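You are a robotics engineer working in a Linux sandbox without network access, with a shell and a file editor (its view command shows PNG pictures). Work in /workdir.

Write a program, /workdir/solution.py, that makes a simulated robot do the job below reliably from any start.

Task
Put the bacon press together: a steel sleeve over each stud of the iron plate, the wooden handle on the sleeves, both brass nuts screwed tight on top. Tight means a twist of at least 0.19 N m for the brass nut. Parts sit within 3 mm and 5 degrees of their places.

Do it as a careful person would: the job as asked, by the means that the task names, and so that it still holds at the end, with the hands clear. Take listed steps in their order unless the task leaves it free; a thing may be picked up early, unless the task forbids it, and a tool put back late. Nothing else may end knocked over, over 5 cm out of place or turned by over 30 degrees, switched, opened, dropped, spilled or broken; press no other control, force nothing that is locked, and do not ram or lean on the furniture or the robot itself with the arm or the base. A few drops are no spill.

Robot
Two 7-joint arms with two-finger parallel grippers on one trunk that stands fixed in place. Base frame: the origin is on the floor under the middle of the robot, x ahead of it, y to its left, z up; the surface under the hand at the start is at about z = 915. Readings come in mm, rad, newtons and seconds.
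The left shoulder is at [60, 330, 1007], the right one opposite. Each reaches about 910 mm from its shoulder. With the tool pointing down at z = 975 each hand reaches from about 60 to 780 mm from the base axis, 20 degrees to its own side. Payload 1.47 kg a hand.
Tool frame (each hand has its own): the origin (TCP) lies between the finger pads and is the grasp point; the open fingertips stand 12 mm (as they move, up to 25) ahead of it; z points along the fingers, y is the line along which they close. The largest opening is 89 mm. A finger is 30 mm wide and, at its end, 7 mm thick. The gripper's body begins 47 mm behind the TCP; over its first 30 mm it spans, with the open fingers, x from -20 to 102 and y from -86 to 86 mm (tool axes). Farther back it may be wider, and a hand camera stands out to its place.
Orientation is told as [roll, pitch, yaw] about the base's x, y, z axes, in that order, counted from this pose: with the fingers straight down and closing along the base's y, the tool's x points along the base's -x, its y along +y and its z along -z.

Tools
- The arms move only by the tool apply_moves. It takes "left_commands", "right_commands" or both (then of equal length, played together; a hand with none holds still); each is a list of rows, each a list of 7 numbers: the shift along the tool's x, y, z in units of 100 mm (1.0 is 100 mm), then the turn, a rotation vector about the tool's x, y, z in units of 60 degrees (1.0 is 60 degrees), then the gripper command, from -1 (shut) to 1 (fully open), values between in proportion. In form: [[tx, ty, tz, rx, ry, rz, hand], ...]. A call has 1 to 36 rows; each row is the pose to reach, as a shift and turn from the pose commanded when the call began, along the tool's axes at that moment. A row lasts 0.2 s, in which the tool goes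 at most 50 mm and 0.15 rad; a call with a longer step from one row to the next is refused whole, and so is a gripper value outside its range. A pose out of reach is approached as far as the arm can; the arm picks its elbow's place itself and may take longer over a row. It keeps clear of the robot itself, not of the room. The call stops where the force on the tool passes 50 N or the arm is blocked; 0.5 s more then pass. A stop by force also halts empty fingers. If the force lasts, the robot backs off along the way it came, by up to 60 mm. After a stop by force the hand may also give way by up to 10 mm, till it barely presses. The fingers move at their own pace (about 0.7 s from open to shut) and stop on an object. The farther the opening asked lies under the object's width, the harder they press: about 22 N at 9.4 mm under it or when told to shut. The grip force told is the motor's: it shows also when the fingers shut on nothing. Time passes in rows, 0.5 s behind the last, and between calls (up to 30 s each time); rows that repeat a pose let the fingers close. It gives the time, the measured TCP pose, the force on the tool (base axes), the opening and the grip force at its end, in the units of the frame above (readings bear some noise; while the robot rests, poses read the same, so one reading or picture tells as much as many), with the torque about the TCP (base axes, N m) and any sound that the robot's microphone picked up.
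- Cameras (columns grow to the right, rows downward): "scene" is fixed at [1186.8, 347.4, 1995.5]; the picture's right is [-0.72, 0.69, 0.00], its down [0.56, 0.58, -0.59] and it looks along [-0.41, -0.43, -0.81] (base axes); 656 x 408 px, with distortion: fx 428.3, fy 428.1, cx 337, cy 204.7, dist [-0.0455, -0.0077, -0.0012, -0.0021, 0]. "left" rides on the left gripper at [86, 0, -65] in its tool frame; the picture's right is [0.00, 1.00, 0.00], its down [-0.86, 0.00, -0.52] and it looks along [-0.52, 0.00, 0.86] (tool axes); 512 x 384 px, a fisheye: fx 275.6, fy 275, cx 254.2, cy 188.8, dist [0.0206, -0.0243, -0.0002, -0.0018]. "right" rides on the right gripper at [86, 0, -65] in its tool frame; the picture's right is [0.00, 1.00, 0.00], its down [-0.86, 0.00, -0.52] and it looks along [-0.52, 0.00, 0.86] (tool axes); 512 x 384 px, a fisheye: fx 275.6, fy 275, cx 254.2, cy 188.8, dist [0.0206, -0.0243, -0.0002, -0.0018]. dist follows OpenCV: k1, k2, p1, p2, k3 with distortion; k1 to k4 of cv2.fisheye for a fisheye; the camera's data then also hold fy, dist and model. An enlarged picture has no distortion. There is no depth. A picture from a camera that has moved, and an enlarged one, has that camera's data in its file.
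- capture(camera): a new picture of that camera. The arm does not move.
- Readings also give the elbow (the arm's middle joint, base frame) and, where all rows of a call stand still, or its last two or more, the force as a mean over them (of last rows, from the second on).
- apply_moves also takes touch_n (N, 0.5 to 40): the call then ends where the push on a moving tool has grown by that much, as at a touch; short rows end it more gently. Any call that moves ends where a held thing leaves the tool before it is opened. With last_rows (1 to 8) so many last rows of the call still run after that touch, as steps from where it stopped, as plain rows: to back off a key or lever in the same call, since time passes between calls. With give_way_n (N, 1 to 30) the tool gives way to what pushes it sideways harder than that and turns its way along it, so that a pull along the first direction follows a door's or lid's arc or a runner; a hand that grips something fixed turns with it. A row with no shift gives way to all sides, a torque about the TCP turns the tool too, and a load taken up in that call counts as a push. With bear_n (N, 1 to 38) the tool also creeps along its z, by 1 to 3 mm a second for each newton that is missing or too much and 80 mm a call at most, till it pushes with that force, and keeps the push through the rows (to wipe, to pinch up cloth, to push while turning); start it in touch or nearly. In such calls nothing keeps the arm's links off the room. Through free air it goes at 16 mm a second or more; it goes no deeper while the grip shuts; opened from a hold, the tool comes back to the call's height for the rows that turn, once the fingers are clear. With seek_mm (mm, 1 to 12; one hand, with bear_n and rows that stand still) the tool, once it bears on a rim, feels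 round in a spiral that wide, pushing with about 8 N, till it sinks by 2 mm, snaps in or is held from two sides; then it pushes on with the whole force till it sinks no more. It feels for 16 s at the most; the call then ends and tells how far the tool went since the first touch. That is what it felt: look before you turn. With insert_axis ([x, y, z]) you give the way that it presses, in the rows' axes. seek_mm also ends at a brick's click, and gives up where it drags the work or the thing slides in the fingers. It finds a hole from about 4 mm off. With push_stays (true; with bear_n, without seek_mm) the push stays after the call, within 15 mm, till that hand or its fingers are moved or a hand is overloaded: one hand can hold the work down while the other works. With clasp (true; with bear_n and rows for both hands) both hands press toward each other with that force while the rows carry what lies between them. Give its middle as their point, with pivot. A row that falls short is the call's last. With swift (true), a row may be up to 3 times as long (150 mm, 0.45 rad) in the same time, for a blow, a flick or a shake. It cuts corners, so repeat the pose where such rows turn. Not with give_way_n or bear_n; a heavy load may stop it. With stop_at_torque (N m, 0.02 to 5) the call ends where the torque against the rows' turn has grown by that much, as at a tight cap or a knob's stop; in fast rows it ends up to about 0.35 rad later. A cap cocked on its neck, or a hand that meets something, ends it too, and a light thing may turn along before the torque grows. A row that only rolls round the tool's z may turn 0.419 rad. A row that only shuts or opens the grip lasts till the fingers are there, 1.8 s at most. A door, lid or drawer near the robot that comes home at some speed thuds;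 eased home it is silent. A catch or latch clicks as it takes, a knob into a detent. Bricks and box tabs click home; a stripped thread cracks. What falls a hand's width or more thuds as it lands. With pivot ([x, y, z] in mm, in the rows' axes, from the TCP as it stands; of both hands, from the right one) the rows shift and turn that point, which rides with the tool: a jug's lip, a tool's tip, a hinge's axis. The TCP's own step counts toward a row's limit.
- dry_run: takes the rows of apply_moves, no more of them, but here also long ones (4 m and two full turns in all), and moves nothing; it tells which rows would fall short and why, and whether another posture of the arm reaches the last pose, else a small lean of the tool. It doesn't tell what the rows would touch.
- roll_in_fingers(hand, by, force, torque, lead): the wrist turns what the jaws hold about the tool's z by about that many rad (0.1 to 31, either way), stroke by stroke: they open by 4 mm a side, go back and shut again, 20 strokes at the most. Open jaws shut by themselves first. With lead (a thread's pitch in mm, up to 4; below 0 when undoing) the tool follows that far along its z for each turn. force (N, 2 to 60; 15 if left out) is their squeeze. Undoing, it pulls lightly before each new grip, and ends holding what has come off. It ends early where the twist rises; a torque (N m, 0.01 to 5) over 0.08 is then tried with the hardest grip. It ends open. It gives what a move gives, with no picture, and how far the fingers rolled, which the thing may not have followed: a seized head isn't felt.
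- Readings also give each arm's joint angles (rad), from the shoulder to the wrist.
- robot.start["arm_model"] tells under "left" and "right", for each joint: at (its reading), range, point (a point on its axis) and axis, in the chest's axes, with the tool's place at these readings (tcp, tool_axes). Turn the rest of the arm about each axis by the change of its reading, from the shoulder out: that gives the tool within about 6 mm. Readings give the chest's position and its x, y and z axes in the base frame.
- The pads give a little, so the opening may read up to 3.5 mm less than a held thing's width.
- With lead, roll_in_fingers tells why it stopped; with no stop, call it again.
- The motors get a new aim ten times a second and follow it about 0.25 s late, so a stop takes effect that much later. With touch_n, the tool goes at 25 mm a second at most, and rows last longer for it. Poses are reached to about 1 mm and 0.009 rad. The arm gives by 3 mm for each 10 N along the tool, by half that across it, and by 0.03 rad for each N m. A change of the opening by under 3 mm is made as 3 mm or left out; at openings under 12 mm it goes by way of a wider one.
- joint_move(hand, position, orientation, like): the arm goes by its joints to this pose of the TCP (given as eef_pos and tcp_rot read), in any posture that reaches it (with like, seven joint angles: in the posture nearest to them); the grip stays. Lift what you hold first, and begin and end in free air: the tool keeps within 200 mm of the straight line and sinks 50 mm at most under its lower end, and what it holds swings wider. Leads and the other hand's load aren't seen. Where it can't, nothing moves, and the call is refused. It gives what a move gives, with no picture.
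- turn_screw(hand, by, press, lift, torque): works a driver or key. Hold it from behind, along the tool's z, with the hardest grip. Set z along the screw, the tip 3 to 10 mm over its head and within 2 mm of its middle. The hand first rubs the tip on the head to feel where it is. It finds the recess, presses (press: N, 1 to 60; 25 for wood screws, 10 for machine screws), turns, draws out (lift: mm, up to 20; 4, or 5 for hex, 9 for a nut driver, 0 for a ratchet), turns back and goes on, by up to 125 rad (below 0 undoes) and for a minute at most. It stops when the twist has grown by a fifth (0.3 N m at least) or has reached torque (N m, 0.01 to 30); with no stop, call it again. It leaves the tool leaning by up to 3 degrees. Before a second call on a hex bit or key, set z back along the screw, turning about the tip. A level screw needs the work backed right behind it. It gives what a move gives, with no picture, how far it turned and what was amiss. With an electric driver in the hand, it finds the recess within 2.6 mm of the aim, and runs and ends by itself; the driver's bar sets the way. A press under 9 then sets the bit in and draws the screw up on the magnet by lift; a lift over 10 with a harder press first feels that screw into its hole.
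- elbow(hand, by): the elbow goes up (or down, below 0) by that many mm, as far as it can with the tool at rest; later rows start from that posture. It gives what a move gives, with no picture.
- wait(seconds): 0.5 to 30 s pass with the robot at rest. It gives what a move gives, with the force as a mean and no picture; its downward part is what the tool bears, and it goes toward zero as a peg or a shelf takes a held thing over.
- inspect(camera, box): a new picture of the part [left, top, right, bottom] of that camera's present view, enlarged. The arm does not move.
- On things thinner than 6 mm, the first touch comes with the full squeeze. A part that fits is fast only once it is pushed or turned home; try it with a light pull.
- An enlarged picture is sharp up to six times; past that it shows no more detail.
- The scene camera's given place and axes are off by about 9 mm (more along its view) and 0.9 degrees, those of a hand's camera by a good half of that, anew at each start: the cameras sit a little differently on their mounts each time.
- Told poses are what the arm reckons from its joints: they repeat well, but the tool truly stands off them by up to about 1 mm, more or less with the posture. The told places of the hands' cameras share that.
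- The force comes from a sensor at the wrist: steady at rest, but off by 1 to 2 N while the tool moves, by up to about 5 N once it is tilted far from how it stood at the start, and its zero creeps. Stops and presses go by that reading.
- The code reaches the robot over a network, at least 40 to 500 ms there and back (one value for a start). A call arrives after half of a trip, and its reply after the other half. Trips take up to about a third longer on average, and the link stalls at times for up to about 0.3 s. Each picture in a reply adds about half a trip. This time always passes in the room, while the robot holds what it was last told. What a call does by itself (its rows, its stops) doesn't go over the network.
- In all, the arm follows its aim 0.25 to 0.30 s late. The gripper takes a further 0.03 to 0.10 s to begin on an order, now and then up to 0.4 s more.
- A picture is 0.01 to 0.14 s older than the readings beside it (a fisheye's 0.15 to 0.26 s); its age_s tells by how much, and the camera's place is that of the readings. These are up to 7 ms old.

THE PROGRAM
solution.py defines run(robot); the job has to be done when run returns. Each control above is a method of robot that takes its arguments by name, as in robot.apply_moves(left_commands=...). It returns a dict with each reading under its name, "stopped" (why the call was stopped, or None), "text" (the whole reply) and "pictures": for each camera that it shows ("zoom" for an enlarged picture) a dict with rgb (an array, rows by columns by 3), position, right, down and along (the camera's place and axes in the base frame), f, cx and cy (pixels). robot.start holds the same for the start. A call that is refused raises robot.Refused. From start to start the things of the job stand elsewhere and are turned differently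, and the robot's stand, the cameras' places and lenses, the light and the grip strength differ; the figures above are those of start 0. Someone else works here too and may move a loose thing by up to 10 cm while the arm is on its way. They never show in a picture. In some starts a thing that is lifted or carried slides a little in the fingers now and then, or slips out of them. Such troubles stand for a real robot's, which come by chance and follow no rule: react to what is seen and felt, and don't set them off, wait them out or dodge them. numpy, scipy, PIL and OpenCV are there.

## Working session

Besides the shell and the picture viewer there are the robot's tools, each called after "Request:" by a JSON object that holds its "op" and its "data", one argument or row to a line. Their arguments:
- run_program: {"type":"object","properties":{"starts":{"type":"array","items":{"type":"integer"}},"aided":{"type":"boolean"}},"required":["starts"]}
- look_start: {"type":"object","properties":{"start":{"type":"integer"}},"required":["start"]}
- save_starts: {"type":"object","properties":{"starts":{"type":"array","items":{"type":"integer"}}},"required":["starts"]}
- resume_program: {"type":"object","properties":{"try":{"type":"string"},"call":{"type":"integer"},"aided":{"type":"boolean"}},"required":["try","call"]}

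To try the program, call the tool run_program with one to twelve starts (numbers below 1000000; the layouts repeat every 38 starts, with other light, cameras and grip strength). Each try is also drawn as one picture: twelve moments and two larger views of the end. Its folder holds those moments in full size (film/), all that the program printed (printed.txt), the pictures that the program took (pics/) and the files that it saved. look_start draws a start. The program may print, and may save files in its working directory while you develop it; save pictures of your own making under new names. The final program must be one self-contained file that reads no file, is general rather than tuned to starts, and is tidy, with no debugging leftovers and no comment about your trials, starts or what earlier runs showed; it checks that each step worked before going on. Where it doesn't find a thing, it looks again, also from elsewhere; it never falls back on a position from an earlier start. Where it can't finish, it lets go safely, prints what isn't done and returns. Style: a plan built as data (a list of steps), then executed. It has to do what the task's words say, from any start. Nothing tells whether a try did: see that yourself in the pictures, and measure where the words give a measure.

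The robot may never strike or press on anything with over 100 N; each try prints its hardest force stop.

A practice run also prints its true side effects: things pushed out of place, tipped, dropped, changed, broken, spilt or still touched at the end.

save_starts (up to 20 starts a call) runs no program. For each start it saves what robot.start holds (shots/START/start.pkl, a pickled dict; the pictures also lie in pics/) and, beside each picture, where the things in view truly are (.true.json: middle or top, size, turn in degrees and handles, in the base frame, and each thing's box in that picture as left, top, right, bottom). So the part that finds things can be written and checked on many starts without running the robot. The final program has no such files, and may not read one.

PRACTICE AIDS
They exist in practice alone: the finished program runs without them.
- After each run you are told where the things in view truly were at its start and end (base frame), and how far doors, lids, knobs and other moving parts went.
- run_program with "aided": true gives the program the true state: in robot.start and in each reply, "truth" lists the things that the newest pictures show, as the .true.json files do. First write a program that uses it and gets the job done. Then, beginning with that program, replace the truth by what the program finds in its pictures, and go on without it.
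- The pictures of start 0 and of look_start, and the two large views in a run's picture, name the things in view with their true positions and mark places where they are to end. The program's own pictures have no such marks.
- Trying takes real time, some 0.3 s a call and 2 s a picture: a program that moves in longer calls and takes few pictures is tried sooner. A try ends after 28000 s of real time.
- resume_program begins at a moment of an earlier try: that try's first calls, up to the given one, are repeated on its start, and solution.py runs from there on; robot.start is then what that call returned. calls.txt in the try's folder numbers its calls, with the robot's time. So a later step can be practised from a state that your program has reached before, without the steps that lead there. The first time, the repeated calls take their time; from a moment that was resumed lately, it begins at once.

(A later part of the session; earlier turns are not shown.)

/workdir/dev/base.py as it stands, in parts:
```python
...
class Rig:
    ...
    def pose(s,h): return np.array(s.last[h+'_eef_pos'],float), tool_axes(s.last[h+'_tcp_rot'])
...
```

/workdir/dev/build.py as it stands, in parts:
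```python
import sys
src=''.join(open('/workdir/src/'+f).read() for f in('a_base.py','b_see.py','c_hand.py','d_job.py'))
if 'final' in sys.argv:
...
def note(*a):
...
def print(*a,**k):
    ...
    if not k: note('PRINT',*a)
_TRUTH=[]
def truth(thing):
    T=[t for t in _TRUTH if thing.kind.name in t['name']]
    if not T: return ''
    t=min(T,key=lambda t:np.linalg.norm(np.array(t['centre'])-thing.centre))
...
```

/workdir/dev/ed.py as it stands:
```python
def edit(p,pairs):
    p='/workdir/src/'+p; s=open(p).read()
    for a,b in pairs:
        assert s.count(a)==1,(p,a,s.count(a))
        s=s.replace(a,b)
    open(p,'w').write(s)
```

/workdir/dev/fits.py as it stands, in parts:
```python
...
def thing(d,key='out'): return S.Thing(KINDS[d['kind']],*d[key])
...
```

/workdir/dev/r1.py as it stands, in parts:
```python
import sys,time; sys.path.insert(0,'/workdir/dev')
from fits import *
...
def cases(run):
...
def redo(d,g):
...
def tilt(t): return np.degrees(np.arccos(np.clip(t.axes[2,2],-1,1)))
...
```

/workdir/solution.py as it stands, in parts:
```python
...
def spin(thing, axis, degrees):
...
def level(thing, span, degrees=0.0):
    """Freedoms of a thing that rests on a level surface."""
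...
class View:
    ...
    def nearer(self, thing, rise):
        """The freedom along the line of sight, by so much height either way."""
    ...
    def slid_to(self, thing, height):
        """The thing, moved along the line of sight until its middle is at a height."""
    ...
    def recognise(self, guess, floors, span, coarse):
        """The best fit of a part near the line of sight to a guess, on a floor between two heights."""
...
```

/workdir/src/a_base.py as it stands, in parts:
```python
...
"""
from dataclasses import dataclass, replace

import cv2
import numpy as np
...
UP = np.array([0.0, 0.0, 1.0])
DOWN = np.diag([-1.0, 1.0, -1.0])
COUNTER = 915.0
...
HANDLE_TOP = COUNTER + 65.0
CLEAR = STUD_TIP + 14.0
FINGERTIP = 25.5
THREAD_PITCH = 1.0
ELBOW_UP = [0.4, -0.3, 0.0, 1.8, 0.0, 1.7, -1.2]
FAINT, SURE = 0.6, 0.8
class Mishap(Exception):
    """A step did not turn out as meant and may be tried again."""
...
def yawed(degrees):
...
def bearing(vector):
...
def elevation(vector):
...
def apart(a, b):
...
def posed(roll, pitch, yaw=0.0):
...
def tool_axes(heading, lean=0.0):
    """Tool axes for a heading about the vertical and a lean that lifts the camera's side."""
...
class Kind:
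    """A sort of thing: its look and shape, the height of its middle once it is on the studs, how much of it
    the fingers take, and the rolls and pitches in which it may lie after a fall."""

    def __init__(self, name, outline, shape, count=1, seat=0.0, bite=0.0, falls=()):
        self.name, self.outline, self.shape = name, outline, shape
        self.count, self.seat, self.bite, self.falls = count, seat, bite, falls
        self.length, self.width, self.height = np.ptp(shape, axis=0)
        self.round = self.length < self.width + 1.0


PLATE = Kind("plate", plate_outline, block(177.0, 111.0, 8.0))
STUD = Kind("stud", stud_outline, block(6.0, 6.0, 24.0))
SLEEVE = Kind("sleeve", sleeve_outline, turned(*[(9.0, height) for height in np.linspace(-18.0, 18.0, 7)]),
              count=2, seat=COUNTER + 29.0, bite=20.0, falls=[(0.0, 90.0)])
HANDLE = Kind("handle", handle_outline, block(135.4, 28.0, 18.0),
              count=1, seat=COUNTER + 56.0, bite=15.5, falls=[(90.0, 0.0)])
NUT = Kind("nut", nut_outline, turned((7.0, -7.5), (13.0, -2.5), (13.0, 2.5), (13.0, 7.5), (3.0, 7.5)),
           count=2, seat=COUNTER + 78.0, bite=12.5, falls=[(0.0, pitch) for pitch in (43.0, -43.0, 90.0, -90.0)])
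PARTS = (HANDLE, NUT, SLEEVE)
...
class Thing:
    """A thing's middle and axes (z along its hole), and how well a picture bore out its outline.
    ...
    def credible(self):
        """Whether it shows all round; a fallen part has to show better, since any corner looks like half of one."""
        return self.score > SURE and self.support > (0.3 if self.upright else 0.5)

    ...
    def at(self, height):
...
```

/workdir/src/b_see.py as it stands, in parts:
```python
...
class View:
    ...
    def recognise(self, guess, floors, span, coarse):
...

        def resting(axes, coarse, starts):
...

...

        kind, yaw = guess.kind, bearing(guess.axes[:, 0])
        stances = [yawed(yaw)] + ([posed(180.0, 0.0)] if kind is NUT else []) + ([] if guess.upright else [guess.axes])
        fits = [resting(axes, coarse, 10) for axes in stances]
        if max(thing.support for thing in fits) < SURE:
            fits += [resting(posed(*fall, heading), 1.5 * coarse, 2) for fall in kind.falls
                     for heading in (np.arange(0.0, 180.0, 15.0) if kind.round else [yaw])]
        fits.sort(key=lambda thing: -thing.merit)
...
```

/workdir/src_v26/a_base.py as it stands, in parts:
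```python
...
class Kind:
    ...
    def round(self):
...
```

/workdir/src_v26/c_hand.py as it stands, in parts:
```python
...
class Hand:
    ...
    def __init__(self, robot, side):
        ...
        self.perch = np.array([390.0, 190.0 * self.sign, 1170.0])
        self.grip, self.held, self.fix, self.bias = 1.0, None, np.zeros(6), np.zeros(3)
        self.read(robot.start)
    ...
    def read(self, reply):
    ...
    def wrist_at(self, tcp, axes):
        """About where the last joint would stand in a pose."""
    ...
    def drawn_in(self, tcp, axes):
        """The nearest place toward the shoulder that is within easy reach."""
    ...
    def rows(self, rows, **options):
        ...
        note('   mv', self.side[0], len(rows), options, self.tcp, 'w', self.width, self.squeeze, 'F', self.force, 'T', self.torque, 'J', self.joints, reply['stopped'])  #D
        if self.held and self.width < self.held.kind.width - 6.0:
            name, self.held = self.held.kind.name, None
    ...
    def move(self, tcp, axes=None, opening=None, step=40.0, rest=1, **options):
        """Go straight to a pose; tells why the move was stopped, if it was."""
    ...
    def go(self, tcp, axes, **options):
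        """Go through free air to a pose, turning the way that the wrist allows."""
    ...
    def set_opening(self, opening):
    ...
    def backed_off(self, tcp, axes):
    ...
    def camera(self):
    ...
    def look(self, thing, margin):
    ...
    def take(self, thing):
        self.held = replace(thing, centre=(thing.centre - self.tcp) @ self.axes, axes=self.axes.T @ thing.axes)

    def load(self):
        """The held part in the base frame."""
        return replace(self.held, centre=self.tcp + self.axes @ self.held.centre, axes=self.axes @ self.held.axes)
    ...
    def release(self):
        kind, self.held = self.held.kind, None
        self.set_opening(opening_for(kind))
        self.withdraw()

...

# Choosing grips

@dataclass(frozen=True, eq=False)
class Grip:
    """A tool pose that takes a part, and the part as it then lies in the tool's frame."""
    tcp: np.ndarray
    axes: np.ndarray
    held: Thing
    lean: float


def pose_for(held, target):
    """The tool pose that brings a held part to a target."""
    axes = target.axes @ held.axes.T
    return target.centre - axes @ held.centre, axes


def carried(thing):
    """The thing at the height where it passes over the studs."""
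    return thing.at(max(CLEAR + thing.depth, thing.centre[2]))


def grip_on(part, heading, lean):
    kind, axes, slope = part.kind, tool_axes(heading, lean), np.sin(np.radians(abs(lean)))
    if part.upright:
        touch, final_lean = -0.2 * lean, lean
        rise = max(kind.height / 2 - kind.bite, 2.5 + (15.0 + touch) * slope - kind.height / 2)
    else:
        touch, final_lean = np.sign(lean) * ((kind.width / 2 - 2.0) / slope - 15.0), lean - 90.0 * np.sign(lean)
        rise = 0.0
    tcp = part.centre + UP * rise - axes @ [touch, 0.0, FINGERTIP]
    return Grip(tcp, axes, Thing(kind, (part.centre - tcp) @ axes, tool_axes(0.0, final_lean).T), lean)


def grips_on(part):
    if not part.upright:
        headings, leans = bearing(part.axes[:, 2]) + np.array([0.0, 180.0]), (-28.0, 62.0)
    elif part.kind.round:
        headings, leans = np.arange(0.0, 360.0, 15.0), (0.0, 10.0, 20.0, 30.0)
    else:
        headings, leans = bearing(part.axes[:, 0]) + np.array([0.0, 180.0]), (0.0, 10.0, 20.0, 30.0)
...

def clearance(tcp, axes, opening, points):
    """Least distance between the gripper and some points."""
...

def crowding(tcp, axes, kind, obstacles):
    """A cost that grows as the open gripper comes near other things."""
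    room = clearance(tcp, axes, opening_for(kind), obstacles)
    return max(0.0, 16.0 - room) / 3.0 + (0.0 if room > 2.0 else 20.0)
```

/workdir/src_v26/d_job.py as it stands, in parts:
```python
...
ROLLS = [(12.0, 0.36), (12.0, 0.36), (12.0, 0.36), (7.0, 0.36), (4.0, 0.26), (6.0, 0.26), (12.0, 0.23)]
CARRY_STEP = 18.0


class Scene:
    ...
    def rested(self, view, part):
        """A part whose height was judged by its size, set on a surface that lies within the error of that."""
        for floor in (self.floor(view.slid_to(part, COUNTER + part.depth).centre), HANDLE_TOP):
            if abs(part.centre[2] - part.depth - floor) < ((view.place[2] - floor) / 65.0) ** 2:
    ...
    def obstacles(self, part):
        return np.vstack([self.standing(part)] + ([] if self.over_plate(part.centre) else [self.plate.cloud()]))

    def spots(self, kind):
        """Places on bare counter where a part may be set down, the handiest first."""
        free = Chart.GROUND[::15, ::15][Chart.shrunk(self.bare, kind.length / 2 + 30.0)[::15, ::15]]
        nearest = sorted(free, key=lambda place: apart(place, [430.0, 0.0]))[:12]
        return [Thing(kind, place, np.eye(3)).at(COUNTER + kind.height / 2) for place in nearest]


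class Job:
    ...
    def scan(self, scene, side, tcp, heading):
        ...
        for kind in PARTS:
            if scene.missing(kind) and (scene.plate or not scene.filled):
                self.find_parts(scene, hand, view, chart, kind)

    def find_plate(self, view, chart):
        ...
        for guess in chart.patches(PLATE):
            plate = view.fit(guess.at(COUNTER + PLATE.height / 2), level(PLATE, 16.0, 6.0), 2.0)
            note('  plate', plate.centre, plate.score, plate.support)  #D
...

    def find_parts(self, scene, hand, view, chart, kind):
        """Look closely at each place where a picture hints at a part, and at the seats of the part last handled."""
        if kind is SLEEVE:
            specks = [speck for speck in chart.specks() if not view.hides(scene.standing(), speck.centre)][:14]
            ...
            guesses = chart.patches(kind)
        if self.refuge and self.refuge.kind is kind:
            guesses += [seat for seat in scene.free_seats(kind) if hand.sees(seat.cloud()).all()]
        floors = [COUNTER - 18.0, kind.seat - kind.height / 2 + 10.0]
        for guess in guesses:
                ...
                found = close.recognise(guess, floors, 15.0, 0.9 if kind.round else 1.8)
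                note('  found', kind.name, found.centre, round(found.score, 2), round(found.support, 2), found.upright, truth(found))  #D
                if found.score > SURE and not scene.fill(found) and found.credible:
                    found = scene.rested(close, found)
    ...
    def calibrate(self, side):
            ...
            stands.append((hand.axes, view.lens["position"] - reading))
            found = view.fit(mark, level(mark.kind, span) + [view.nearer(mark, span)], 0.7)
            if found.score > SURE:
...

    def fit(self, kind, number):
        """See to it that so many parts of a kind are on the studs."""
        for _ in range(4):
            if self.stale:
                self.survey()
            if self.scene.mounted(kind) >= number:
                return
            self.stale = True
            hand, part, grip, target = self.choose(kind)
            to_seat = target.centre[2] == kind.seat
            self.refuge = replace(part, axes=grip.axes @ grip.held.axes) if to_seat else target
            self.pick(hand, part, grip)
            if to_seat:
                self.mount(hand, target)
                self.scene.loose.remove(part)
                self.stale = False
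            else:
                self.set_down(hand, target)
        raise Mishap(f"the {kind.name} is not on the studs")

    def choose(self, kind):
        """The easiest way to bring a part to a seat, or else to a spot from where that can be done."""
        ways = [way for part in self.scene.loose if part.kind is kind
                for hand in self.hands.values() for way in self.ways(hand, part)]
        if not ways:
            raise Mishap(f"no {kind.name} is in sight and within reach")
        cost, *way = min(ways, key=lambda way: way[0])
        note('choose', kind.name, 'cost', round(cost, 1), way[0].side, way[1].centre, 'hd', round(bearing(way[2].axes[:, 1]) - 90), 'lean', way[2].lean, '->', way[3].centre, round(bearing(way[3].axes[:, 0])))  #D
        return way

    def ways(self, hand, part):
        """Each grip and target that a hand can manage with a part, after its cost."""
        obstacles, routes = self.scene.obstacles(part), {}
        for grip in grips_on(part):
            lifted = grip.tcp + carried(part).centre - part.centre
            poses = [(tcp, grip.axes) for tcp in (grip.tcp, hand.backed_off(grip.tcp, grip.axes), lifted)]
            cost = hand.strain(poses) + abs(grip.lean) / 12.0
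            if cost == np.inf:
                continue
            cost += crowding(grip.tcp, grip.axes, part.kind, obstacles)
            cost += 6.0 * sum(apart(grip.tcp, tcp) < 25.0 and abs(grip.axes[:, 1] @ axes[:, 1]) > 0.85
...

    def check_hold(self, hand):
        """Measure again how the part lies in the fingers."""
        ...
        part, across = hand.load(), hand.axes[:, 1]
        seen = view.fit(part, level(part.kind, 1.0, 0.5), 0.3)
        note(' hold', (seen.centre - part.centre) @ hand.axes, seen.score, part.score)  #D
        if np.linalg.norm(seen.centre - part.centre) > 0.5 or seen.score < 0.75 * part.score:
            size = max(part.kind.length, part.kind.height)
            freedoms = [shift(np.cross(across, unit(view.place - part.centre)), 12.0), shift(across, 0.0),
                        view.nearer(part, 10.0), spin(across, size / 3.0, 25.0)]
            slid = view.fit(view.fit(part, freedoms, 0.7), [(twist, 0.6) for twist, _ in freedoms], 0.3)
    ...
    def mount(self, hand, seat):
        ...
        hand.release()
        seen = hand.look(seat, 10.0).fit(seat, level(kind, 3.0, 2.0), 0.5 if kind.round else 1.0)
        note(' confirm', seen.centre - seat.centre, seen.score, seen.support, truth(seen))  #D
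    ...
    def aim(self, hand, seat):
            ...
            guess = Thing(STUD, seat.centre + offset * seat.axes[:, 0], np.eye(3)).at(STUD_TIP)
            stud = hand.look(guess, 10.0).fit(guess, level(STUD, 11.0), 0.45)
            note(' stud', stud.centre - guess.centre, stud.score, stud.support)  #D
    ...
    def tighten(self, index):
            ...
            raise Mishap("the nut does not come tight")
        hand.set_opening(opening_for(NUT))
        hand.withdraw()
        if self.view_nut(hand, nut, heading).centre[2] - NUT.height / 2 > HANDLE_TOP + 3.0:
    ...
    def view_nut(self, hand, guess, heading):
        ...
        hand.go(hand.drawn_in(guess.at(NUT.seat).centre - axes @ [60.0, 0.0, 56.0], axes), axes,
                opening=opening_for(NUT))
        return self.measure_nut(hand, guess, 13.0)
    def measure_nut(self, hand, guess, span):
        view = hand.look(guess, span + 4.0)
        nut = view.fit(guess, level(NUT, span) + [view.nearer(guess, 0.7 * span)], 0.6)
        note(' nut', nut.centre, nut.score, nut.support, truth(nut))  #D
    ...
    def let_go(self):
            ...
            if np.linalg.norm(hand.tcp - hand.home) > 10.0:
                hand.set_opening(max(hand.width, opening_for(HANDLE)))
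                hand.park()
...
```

View /tmp/a.png

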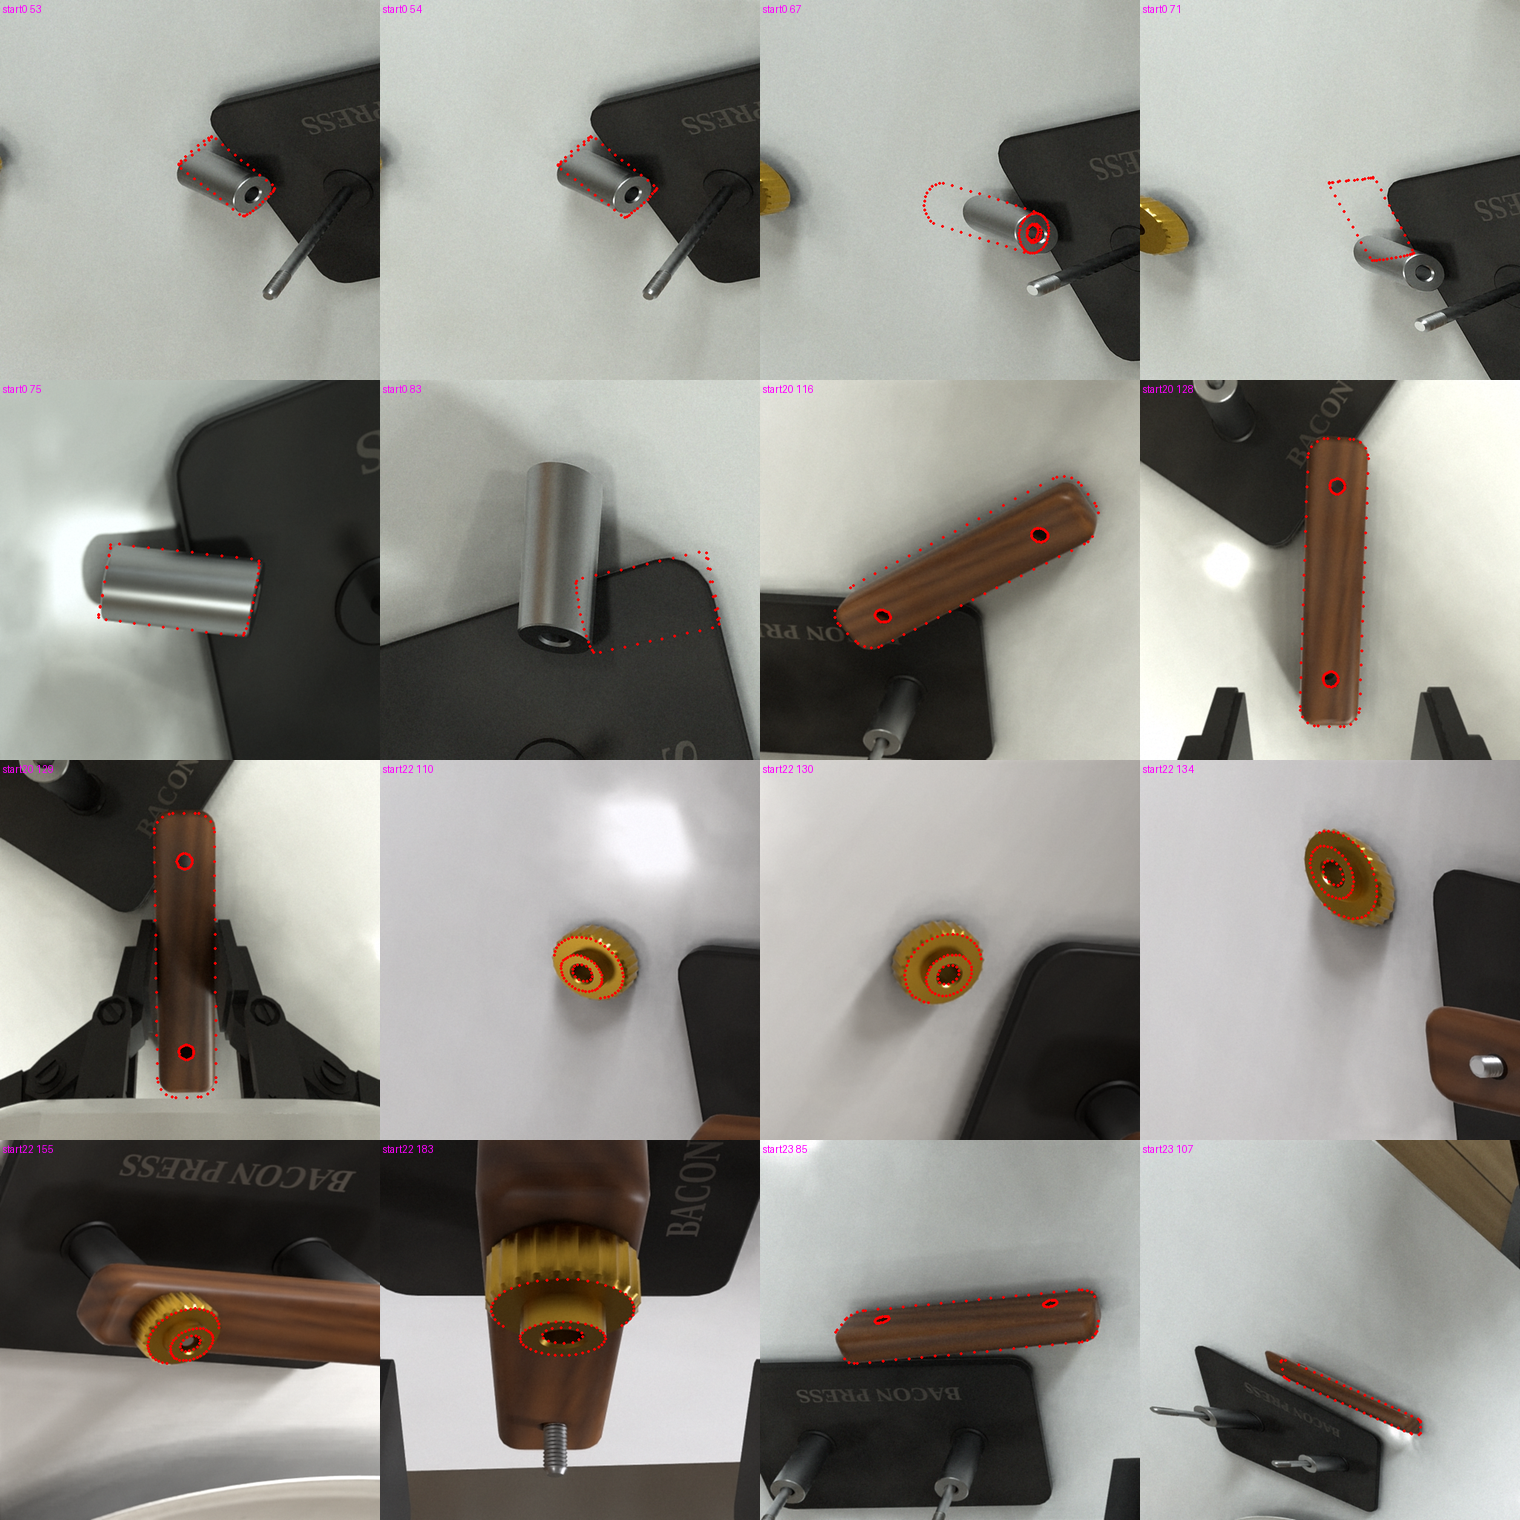

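```bash
cd /workdir; cat > /tmp/e3.py <<'EOF'
import sys,re; sys.path.insert(0,'/workdir/dev')
from ed import edit
edit('a_base.py',[
('''    """A sort of thing: its look and shape, the height of its middle once it is on the studs, how much of it
    the fingers take, and the rolls and pitches in which it may lie after a fall."""

    def __init__(self, name, outline, shape, count=1, seat=0.0, bite=0.0, falls=()):
        self.name, self.outline, self.shape = name, outline, shape
        self.count, self.seat, self.bite, self.falls = count, seat, bite, falls
''','''    """A sort of thing.

    Its seat is the height of its middle on the studs, its bite how much of it the fingers take. Guises and falls
    are the rolls and pitches in which it may lie after a slip: those that look much like upright, and the others.
    """

    def __init__(self, name, outline, shape, count=1, seat=0.0, bite=0.0, guises=(), falls=()):
        self.name, self.outline, self.shape, self.count = name, outline, shape, count
        self.seat, self.bite, self.guises, self.falls = seat, bite, guises, falls
'''),
('falls=[(0.0, 90.0)])','falls=[(0, 90), (0, 67), (0, -67)])'),
('falls=[(90.0, 0.0)])','guises=[(0, 7), (0, -7)], falls=[(90, 0), (20, 0), (-20, 0)])'),
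('''           count=2, seat=COUNTER + 78.0, bite=12.5, falls=[(0.0, pitch) for pitch in (43.0, -43.0, 90.0, -90.0)])''',
'''           count=2, seat=COUNTER + 78.0, bite=12.5, guises=[(180, 0)], falls=[(0, 90), (0, -90), (0, 43), (0, -43)])'''),
('(0.3 if self.upright else 0.5)','(0.3 if self.upright or self.plumb else 0.5)'),
])
edit('b_see.py',[
('''        stances = [yawed(yaw)] + ([posed(180.0, 0.0)] if kind is NUT else []) + ([] if guess.upright else [guess.axes])
        fits = [resting(axes, coarse, 10) for axes in stances]
        if max(thing.support for thing in fits) < SURE:
            fits += [resting(posed(*fall, heading), 1.5 * coarse, 2) for fall in kind.falls
''','''        fits = [resting(axes, coarse, 10) for axes in [yawed(yaw)] + ([] if guess.upright else [guess.axes])]
        fits += [resting(posed(*guise, yaw), coarse, 4) for guise in kind.guises]
        if max(thing.support for thing in fits) < SURE:
            fits += [resting(posed(*fall, heading), 1.5 * coarse, 2) for fall in kind.falls[:None if np.ptp(floors) else 1]
'''),
])
EOF
python /tmp/e3.py; python dev/build.py; timeout 550 python dev/r1.py 026_start0 026_start20 026_start26; cat > dev/r2.py <<'EOF'
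import sys; sys.path.insert(0,'/workdir/dev')
from r1 import *
for run in sys.argv[1:]:
    for d,g,t in cases(run):
        if t and t['tilt']>=3: continue
        t0=time.time(); v,f=redo(d,g)
        print(run,d['n'],d['by'],g.kind.name,'real' if t else 'NONE','| err',(f.centre-t['centre']) if t else f.centre,'tilt %.0f sc %.2f sup %.2f'%(tilt(f),f.score,f.support),'cred' if f.credible else '-','%.1fs'%(time.time()-t0),flush=True)
EOF
(python dev/r2.py 025_start{3,4,5,7,9,10} 026_start{0,16,20,21} > /tmp/r2a.txt 2>&1 &) ; (python dev/r2.py 025_start{11,12,15,16,17,18} 026_start{22,23,25,26} > /tmp/r2b.txt 2>&1 &)
```

```text
026_start0 53 fit_as sleeve true tilt 113 | err [ 1.3 -1.5 -0.9] tilt 67 sc 1.62 sup 0.99 3.8s
026_start0 54 fit_as sleeve true tilt 113 | err [ 1.6 -1.9 -1.3] tilt 67 sc 1.64 sup 1.00 3.5s
026_start0 67 fit_as sleeve true tilt 113 | err [ 0.8 -1.2 -0.6] tilt 67 sc 1.51 sup 0.79 4.2s
026_start0 71 fit_as sleeve true tilt 113 | err [ 1.1 -1.7 -1.1] tilt 67 sc 1.49 sup 0.78 3.1s
026_start0 75 fit_as sleeve true tilt 113 | err [-1.5 -0.5  3.1] tilt 67 sc 1.61 sup 1.06 3.4s
026_start0 83 fit_as sleeve true tilt 113 | err [ 0.7 -0.7  0.9] tilt 67 sc 1.44 sup 0.73 3.3s
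026_start20 97 fit_as handle true tilt 6 | err [ 3.5  0.5 -2.7] tilt 7 sc 1.84 sup 1.31 1.9s
026_start20 109 pick handle true tilt 6 | err [-0.6 -0.6 -0. ] tilt 6 sc 2.05 sup 1.58 2.8s
026_start20 110 pick handle true tilt 6 | err [ 0.1 -1.2 -1.4] tilt 7 sc 1.64 sup 1.18 4.5s
026_start20 116 fit_as handle true tilt 7 | err [-9.3  6.  13.9] tilt 0 sc 1.69 sup 1.11 2.4s
026_start20 128 pick handle true tilt 7 | err [0.3 0.5 0.7] tilt 0 sc 1.63 sup 1.17 1.7s
026_start20 129 pick handle true tilt 5 | err [ 0.5  1.6 -2.7] tilt 0 sc 1.44 sup 0.78 3.1s
026_start20 132 fit_as handle true tilt 7 | err [-10.4   7.6  15.1] tilt 0 sc 1.69 sup 1.05 2.3s
026_start20 144 pick handle true tilt 7 | err [-0.2 -1.2 -1. ] tilt 5 sc 1.85 sup 1.39 1.9s
026_start20 145 pick handle true tilt 7 | err [ 1.2 -0.9 -1.2] tilt 7 sc 1.75 sup 1.28 4.4s
026_start26 52 fit_as sleeve true tilt 90 | err [ 2.3  1.3 -0.7] tilt 90 sc 1.72 sup 1.07 3.5s
026_start26 68 fit_as sleeve true tilt 90 | err [ 2.4  1.5 -0.7] tilt 90 sc 1.70 sup 1.07 3.4s
026_start26 78 pick sleeve true tilt 90 | err [-1.6  0.8  0.3] tilt 90 sc 1.62 sup 1.04 1.2s
026_start26 82 fit_as sleeve true tilt 90 | err [ -1.3  -0.5 -15.7] tilt 90 sc 1.15 sup 0.23 3.5s
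026_start26 86 pick sleeve true tilt 90 | err [-1.5  0.7  0.6] tilt 90 sc 1.71 sup 1.07 1.2s
026_start26 90 fit_as sleeve true tilt 178 | err [ 0.3 -2.1 -2.1] tilt 0 sc 1.65 sup 0.98 0.3s
026_start26 94 pick sleeve true tilt 178 | err [2.4 0.4 0.1] tilt 0 sc 1.97 sup 1.25 0.3s
026_start26 95 pick sleeve true tilt 180 | err [ 1.9 -0.1  0.5] tilt 0 sc 1.82 sup 1.13 0.5s
```

```bash
cd /workdir; cat > /tmp/e4.py <<'EOF'
import sys,re; sys.path.insert(0,'/workdir/dev')
from ed import edit
s=open('/workdir/src/c_hand.py').read()
i=s.index('# Choosing grips')
s=s[:i]+'''# Choosing grips

LEANS = (-28.0, 68.0)
LARGEST_SWING = 80.0


@dataclass(frozen=True, eq=False)
class Grip:
    """A tool pose that takes a part, the part as it then lies in the tool's frame, and a cost for its awkwardness.

    A grip with a stance serves to set the part down in that stance; one without can put it on the studs.
    """
    tcp: np.ndarray
    axes: np.ndarray
    held: Thing
    cost: float
    stance: np.ndarray = None

    @property
    def part(self):
        return replace(self.held, centre=self.tcp + self.axes @ self.held.centre, axes=self.axes @ self.held.axes)


def pose_for(held, target):
    """The tool pose that brings a held part to a target."""
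    axes = target.axes @ held.axes.T
    return target.centre - axes @ held.centre, axes


def carried(thing):
    """The thing at the height where it passes over the studs."""
    return thing.at(max(CLEAR + thing.depth, thing.centre[2]))


def span_of(held):
    return np.ptp(held.cloud()[:, 1])


def opening_for(held):
    return span_of(held) + 18.0


def mounting_grip(part, heading, lean):
    kind, axes, touch = part.kind, tool_axes(heading, lean), -0.2 * lean
    rise = max(kind.height / 2 - kind.bite, 2.5 + (15.0 + touch) * np.sin(np.radians(lean)) - kind.height / 2)
    tcp = part.centre + UP * rise - axes @ [touch, 0.0, FINGERTIP]
    return Grip(tcp, axes, Thing(kind, (part.centre - tcp) @ axes, tool_axes(0.0, lean).T), lean / 12.0)


def moving_grip(part, heading, lean, lie, stance, along=0.0):
    """The fullest hold on a part that keeps the fingertips off the floor, both as it lies and in its next stance."""
    held = Thing(part.kind, np.zeros(3), tool_axes(0.0, lean).T @ lie)
    cloud, corner = held.cloud(), np.array([15.0, opening_for(held) / 2 + 7.0, 0.0])
    places = np.mgrid[-10.0:11.0 if part.kind.round else -9.0, 0:1, -6.5:8.0:0.5].reshape(3, -1).T
    places += [0.0 if part.kind.round else along + 10.0, 0.0, 0.0]
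    for down in (-held.axes @ pose[2] for pose in (lie, stance)):
        places = places[places @ down + (cloud @ down).max() > np.abs(down) @ corner + 2.0 - abs(along * down[0])]
    x, _, z = (places[:, None] + cloud[cloud[:, 1] > cloud[:, 1].max() - 0.05]).T
    holds = np.clip(np.minimum(15.0 - np.abs(x), -z), 0.0, 8.0).sum(0)
    held, axes = replace(held, centre=places[holds.argmax()] + [0.0, 0.0, FINGERTIP]), tool_axes(heading, lean)
    return Grip(part.centre - axes @ held.centre, axes, held, abs(lean) / 24.0 + 24.0 / (holds.max() + 0.1), stance)
'''
EOF
cat /tmp/r2a.txt /tmp/r2b.txt | wc -l
```

```text
44
```

```bash
cd /workdir; cat > /tmp/e4.py <<'EOF'
import sys,re; sys.path.insert(0,'/workdir/dev')
from ed import edit
s=open('/workdir/src/c_hand.py').read()
i=s.index('# Choosing grips'); j=s.index('def clearance(')
s=s[:i]+'''# Choosing grips

LEANS = np.arange(-28.0, 69.0, 8.0)
LARGEST_SWING = 80.0
PAD = np.mgrid[-10.0:10.5, 0.0:1.0, -6.5:9.0:0.5].reshape(3, -1).T


@dataclass(frozen=True, eq=False)
class Grip:
    """A tool pose that takes a part, the part as it then lies in the tool's frame, and how it is to stand next."""
    tcp: np.ndarray
    axes: np.ndarray
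    held: Thing
    stance: np.ndarray
    cost: float
    for_studs: bool = False

    @property
    def opening(self):
        return np.ptp(self.held.cloud()[:, 1]) + SPARE

    @property
    def manner(self):
        return (self.for_studs, *np.r_[self.held.centre / 40.0, self.held.axes.flat, self.stance.flat].round(2))

    def unlike(self, other):
        return max(np.abs(np.subtract(self.manner, other.manner)).max(), np.abs(self.axes - other.axes).max())


def pose_for(held, target):
    """The tool pose that brings a held part to a target."""
    axes = target.axes @ held.axes.T
    return target.centre - axes @ held.centre, axes


def carried(thing):
    """The thing at the height where it passes over the studs."""
    return thing.at(max(CLEAR + thing.depth, thing.centre[2]))


def grips_on(part):
    """Grips that put an upright part on the studs, turn a fallen one toward upright, or just move one."""
    kind = part.kind
    start = bearing(part.axes[:, 2 if kind.round and not part.plumb else 0])
    for heading in start + np.arange(0.0, 360.0, 15.0 if kind.round else 180.0):
        axes = yawed(heading).T @ part.axes
        if part.upright:
            yield from (mounting_grip(part, heading, lean) for lean in (0.0, 10.0, 20.0, 30.0))
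        if not kind.round:
            pitch = -elevation(axes[:, 0]) * np.sign(axes[0, 0])
            for roll, lean, along in product([0.0] if abs(axes[2, 2]) > 0.7 else [90.0, -90.0], (0.0, 20.0),
                                             (0.0, 22.0, -22.0, 44.0, -44.0)):
                yield from moving_grips(part, heading, pitch + lean, (roll, pitch), (0.53 * roll, 0.0), along)
        elif abs(axes[1, 2]) > 0.9:
            lie = (-90.0 * np.sign(axes[1, 2]), 0.0)
            yield from (replace(grip, cost=grip.cost + 10.0) for grip in moving_grips(part, heading, 0.0, lie, lie))
        elif abs(axes[1, 2]) < 0.15 and not part.upright:
            period = 360.0 if kind is NUT else 180.0
            pitches = np.degrees(np.arctan2(axes[0, 2], axes[2, 2])) + period * np.arange(-1, 2)
            for pitch, lean in product(pitches[np.abs(pitches) < period / 2 + 8.0], LEANS):
                swing = -np.clip(pitch, -LARGEST_SWING, LARGEST_SWING)
                if LEANS[0] <= lean + swing <= LEANS[-1]:
                    yield from moving_grips(part, heading, lean, (0.0, pitch), (0.0, pitch + swing))


def mounting_grip(part, heading, lean):
    kind, axes, touch = part.kind, tool_axes(heading, lean), -0.2 * lean
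    rise = max(kind.height / 2 - kind.bite, 2.5 + (15.0 + touch) * np.sin(np.radians(lean)) - kind.height / 2)
    tcp = part.centre + UP * rise - axes @ [touch, 0.0, FINGERTIP]
    held = Thing(kind, (part.centre - tcp) @ axes, tool_axes(0.0, lean).T)
    return Grip(tcp, axes, held, np.eye(3), lean / 12.0, for_studs=True)


def moving_grips(part, heading, lean, lie, stance, along=0.0):
    """The fullest holds that keep the fingertips off the floor, as the part lies and in its next stance.

    Both are given as a roll and a pitch. The second hold also keeps the fingertips above the plate's edge.
    """
    axes, lie, stance = tool_axes(heading, lean), posed(*lie), posed(*stance)
    turned_so = tool_axes(0.0, lean).T @ lie
    held = Thing(part.kind, -along * turned_so[:, 0], turned_so)
    cloud = held.cloud()
    corner = [15.0, (np.ptp(cloud[:, 1]) + SPARE) / 2 + 7.0, 0.0]
    rooms = [PAD @ down + (cloud @ down).max() - np.abs(down) @ corner
             for down in (-held.axes @ lie[2], -held.axes @ stance[2])]
    x, _, z = (PAD[:, None] + cloud[cloud[:, 1] > cloud[:, 1].max() - 0.05]).T
    holds = np.clip(np.minimum(15.0 - np.abs(x), -z), 0.0, 8.0).sum(0) - 0.01 * np.abs(PAD[:, 0])
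    for room in (2.0, PLATE.height + 3.0):
        allowed = holds * (rooms[0] > room) * (rooms[1] > 2.0)
        if allowed.max() > 2.5:
            taken = replace(held, centre=held.centre + PAD[allowed.argmax()] + UP * FINGERTIP)
            cost = abs(lean) / 24.0 + 24.0 / allowed.max() + abs(along) / 30.0
            yield Grip(part.centre - axes @ taken.centre, axes, taken, stance, cost)


'''+s[j:]
open('/workdir/src/c_hand.py','w').write(s)
edit('a_base.py',[('from dataclasses import dataclass, replace\n','from dataclasses import dataclass, replace\nfrom itertools import product\n'),
('FINGERTIP = 25.5\n','FINGERTIP = 25.5\nSPARE = 18.0\n'),
('''    @property
    def credible(self):''','''    @property
    def foot(self):
        cloud = self.cloud()
        return cloud[cloud[:, 2] < cloud[:, 2].min() + 0.5].mean(0)

    @property
    def credible(self):'''),
])
edit('c_hand.py',[
('''def crowding(tcp, axes, kind, obstacles):''','''def crowding(tcp, axes, opening, obstacles):'''),
('clearance(tcp, axes, opening_for(kind), obstacles)','clearance(tcp, axes, opening, obstacles)'),
('self.grip, self.held, self.fix, self.bias = 1.0, None, np.zeros(6), np.zeros(3)','self.grip, self.held, self.span = 1.0, None, 0.0\n        self.fix, self.bias = np.zeros(6), np.zeros(3)'),
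('self.width < self.held.kind.width - 6.0','self.width < self.span - 6.0'),
('''axes=self.axes.T @ thing.axes)

    def load''','''axes=self.axes.T @ thing.axes)
        self.span = self.width + 1.0

    def load'''),
('''        kind, self.held = self.held.kind, None
        self.set_opening(opening_for(kind))
''','''        self.held = None
        self.set_opening(self.span + SPARE)
'''),
])
s=open('/workdir/src/d_job.py').read()
i=s.index('    def fit(self, kind, number):'); j=s.index('    def check_hold(')
s=s[:i]+'''    def fit(self, kind, number):
        """See to it that so many parts of a kind are on the studs."""
        for _ in range(7):
            if self.stale:
                self.survey()
            if self.scene.mounted(kind) >= number:
                return
            self.stale = True
            hand, part, planned, target = self.choose(kind)
            self.scene.loose.remove(part)
            part = self.hover(hand, part, planned)
            grip = min(grips_on(part), key=planned.unlike, default=None)
            if not grip or grip.unlike(planned) > 0.25:
                note(' REPLAN', grip and grip.unlike(planned))  #D
                self.scene.loose.append(part)
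                self.stale = False
            elif target.centre[2] == kind.seat:
                self.refuge = replace(part, axes=grip.axes @ grip.held.axes)
                self.pick(hand, part, grip)
                self.mount(hand, target)
                self.stale = False
            else:
                self.refuge = Thing(kind, target.centre, target.axes @ planned.stance.T @ grip.stance)
                self.pick(hand, part, grip)
                self.set_down(hand, self.refuge)
        raise Mishap(f"the {kind.name} is not on the studs")

    def choose(self, kind):
        """The easiest way to bring a part to a seat, or else to a spot from where that can be done."""
        ways = [way for part in self.scene.loose if part.kind is kind
                for hand in self.hands.values() for way in self.ways(hand, part)]
        if not ways:
            raise Mishap(f"no {kind.name} is in sight and within reach")
        cost, *way = min(ways, key=lambda way: way[0])
        note('choose', kind.name, 'cost', round(cost, 1), way[0].side, way[1].centre, 'tool', euler(way[2].axes @ DOWN), 'held', way[2].held.centre, 'open', round(way[2].opening), '->', way[3].centre, euler(way[3].axes), 'tool', euler(pose_for(way[2].held, way[3])[1] @ DOWN))  #D
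        return way

    def ways(self, hand, part):
        """Each grip and target that a hand can manage with a part, after its cost."""
        obstacles, routes = self.scene.obstacles(part), {}
        for grip in grips_on(part):
            lifted = grip.tcp + carried(part).centre - part.centre
            poses = [(tcp, grip.axes) for tcp in (grip.tcp, hand.backed_off(grip.tcp, grip.axes), lifted)]
            cost = hand.strain(poses) + grip.cost
            if cost == np.inf:
                continue
            cost += crowding(grip.tcp, grip.axes, grip.opening, obstacles)
            cost += 6.0 * sum(apart(grip.tcp, tcp) < 25.0 and abs(grip.axes[:, 1] @ axes[:, 1]) > 0.85
                              for tcp, axes in self.failed_grips)
            if grip.manner not in routes:
                routes[grip.manner] = sorted(self.routes(hand, part, grip), key=lambda route: route[0])[:24]
            for extra, target in routes[grip.manner]:
                swing = hand.wrist_at(*pose_for(grip.held, target)) - hand.wrist_at(grip.tcp, grip.axes)
                extra += abs(swing) / 150.0 + apart(part.centre, target.centre) / 400.0
                yield cost + extra, hand, part, grip, target

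    def routes(self, hand, part, grip):
        """Costs and targets for a part in a grip: free seats if it can go there, and else spots on the counter."""
        def reachable(places, step):
            for place, yaw in product(places, np.arange(0.0, 360.0, step)):
                target = replace(place, axes=yawed(yaw) @ place.axes)
                strain = hand.strain([pose_for(grip.held, thing) for thing in (target, carried(target))])
                if strain < np.inf:
                    yield strain, target

        seats = self.scene.free_seats(part.kind) if grip.for_studs else []
        obstacles = np.vstack([self.scene.standing(part), self.scene.plate.cloud()])
        return list(reachable(seats, 20.0 if part.kind.round else 180.0)) or [
            (10.0 + strain + crowding(*pose_for(grip.held, spot), grip.opening, obstacles)
             + apart(spot.centre, HANDIEST) / 50.0, spot)
            for strain, spot in reachable(self.scene.spots(part.kind, grip.stance), 30.0)]

    def hover(self, hand, part, grip):
        """The part as it shows from close by, just before it is gripped."""
        self.use(hand).go(hand.backed_off(grip.tcp, grip.axes), grip.axes, opening=grip.opening)
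        view, floor = hand.look(part, 16.0), part.foot[2]
        seen = view.recognise(part, [floor - 10.0, floor + 10.0], 12.0, 0.7 if part.kind.round else 1.4)
        note(' hover', seen.centre, euler(seen.axes), seen.score, seen.support, truth(seen))  #D
        if not seen.credible:
            self.failed_grips.append((grip.tcp, grip.axes))
            self.stations.append(self.stations.pop(0))
            raise Mishap(f"the {part.kind.name} is no longer where it was")
        return self.scene.rested(view, seen)

    def pick(self, hand, part, grip):
        """Feel the way down to a part, take it and lift it."""
        kind = part.kind
        hand.go(hand.drawn_in(hand.backed_off(grip.tcp, grip.axes), grip.axes), grip.axes)
        touched = hand.move(grip.tcp, grip.axes, step=2.5, touch_n=4.0)
        if touched and np.linalg.norm(hand.tcp - grip.tcp) > 3.0:
            self.failed_grips.append((grip.tcp, grip.axes))
            raise Mishap(f"the fingers met something on their way to the {kind.name}")
        hand.set_opening(0.0)
        if abs(hand.width + 1.0 + SPARE - grip.opening) > 3.0:
            raise Mishap(f"the fingers did not close on the {kind.name}")
        gripped = replace(part, axes=grip.axes @ grip.held.axes)
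        if grip.for_studs:
            seen = hand.look(gripped, 8.0).fit(gripped, level(gripped, 4.0, 2.0), 0.4)
            note(' gripped', (seen.centre - part.centre) @ hand.axes, seen.score, seen.support, 'in hand', (seen.centre - hand.tcp) @ hand.axes)  #D
            gripped = seen if seen.score > SURE else gripped
        hand.take(gripped)
        hand.go(hand.tcp + carried(part).centre - part.centre, hand.axes, step=CARRY_STEP)

'''+s[j:]
open('/workdir/src/d_job.py','w').write(s)
edit('d_job.py',[
('CARRY_STEP = 18.0\n','CARRY_STEP = 18.0\nHANDIEST = [430.0, 0.0]\n'),
('''view.slid_to(part, COUNTER + part.depth).centre), HANDLE_TOP)''','''view.slid_to(part, COUNTER + part.depth).foot), HANDLE_TOP)'''),
('self.over_plate(part.centre) else','self.over_plate(part.foot) else'),
('''    def spots(self, kind):''','''    def spots(self, kind, stance):'''),
('''key=lambda place: apart(place, [430.0, 0.0]))[:12]
        return [Thing(kind, place, np.eye(3)).at(COUNTER + kind.height / 2) for place in nearest]
''','''key=lambda place: apart(place, HANDIEST))[:12]
        return [spot.at(COUNTER + spot.depth) for spot in (Thing(kind, place, stance) for place in nearest)]
'''),
('''            if scene.missing(kind) and (scene.plate or not scene.filled):
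''','''            if scene.missing(kind) and self.refuge and self.refuge.kind is kind:
                self.check_seats(scene, hand, kind)
            if scene.missing(kind) and (scene.plate or not scene.filled):
'''),
('''    def find_parts(self, scene, hand, view, chart, kind):
        """Look closely at each place where a picture hints at a part, and at the seats of the part last handled."""
''','''    def check_seats(self, scene, hand, kind):
        """See whether a part that got away has landed at a seat; only a slanting view tells its height."""
        for seat in scene.free_seats(kind):
            if hand.sees(seat.cloud()).all() and elevation(hand.camera()[0] - seat.centre) < 70.0:
                view = hand.look(seat, 15.0)
                found = view.fit(seat, level(seat, 6.0, 3.0) + [view.nearer(seat, 6.0)], 0.6 if kind.round else 1.2)
                note('  seat', kind.name, found.centre, round(found.score, 2), round(found.support, 2), truth(found))  #D
                if found.score > SURE and found.support > 0.2:
                    scene.fill(found)

    def find_parts(self, scene, hand, view, chart, kind):
        """Look closely at each place where a picture hints at a part."""
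'''),
('''        if self.refuge and self.refuge.kind is kind:
            guesses += [seat for seat in scene.free_seats(kind) if hand.sees(seat.cloud()).all()]
''',''),
('round(found.support, 2), found.upright, truth(found))','round(found.support, 2), euler(found.axes), truth(found))'),
('if found.score > SURE and not scene.fill(found) and found.credible:','if found.credible and not scene.fill(found):'),
('''            plate = view.fit(guess.at(COUNTER + PLATE.height / 2), level(PLATE, 16.0, 6.0), 2.0)''','''            plate = view.fit(guess.at(COUNTER + PLATE.height / 2), level(guess, 16.0, 6.0), 2.0)'''),
('level(mark.kind, span)','level(mark, span)'),
('level(part.kind, 1.0, 0.5)','level(part, 1.0, 0.5)'),
('''            size = max(part.kind.length, part.kind.height)
''',''),
('spin(across, size / 3.0, 25.0)','spin(part, across, 25.0)'),
('level(kind, 3.0, 2.0)','level(seat, 3.0, 2.0)'),
('level(STUD, 11.0)','level(guess, 11.0)'),
('level(NUT, span)','level(guess, span)'),
('''        hand.set_opening(opening_for(NUT))
''','''        hand.set_opening(NUT.width + SPARE)
'''),
('opening=opening_for(NUT))','opening=NUT.width + SPARE)'),
('max(hand.width, opening_for(HANDLE))','max(hand.width, HANDLE.width + SPARE)'),
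])
b=open('/workdir/dev/build.py').read()
b=b.replace("_TRUTH=[]\n","_TRUTH=[]\ndef euler(axes): return Rotation.from_matrix(axes).as_euler('xyz',degrees=True).round().astype(int)\nimport warnings as _w; _w.filterwarnings('ignore',message='Gimbal')\n")
open('/workdir/dev/build.py','w').write(b)
EOF
cp solution.py /tmp/sol_before.py; sleep 240; cat /tmp/r2a.txt /tmp/r2b.txt | wc -l; pgrep -f r2.py
```

```text
426
6394
6396
```

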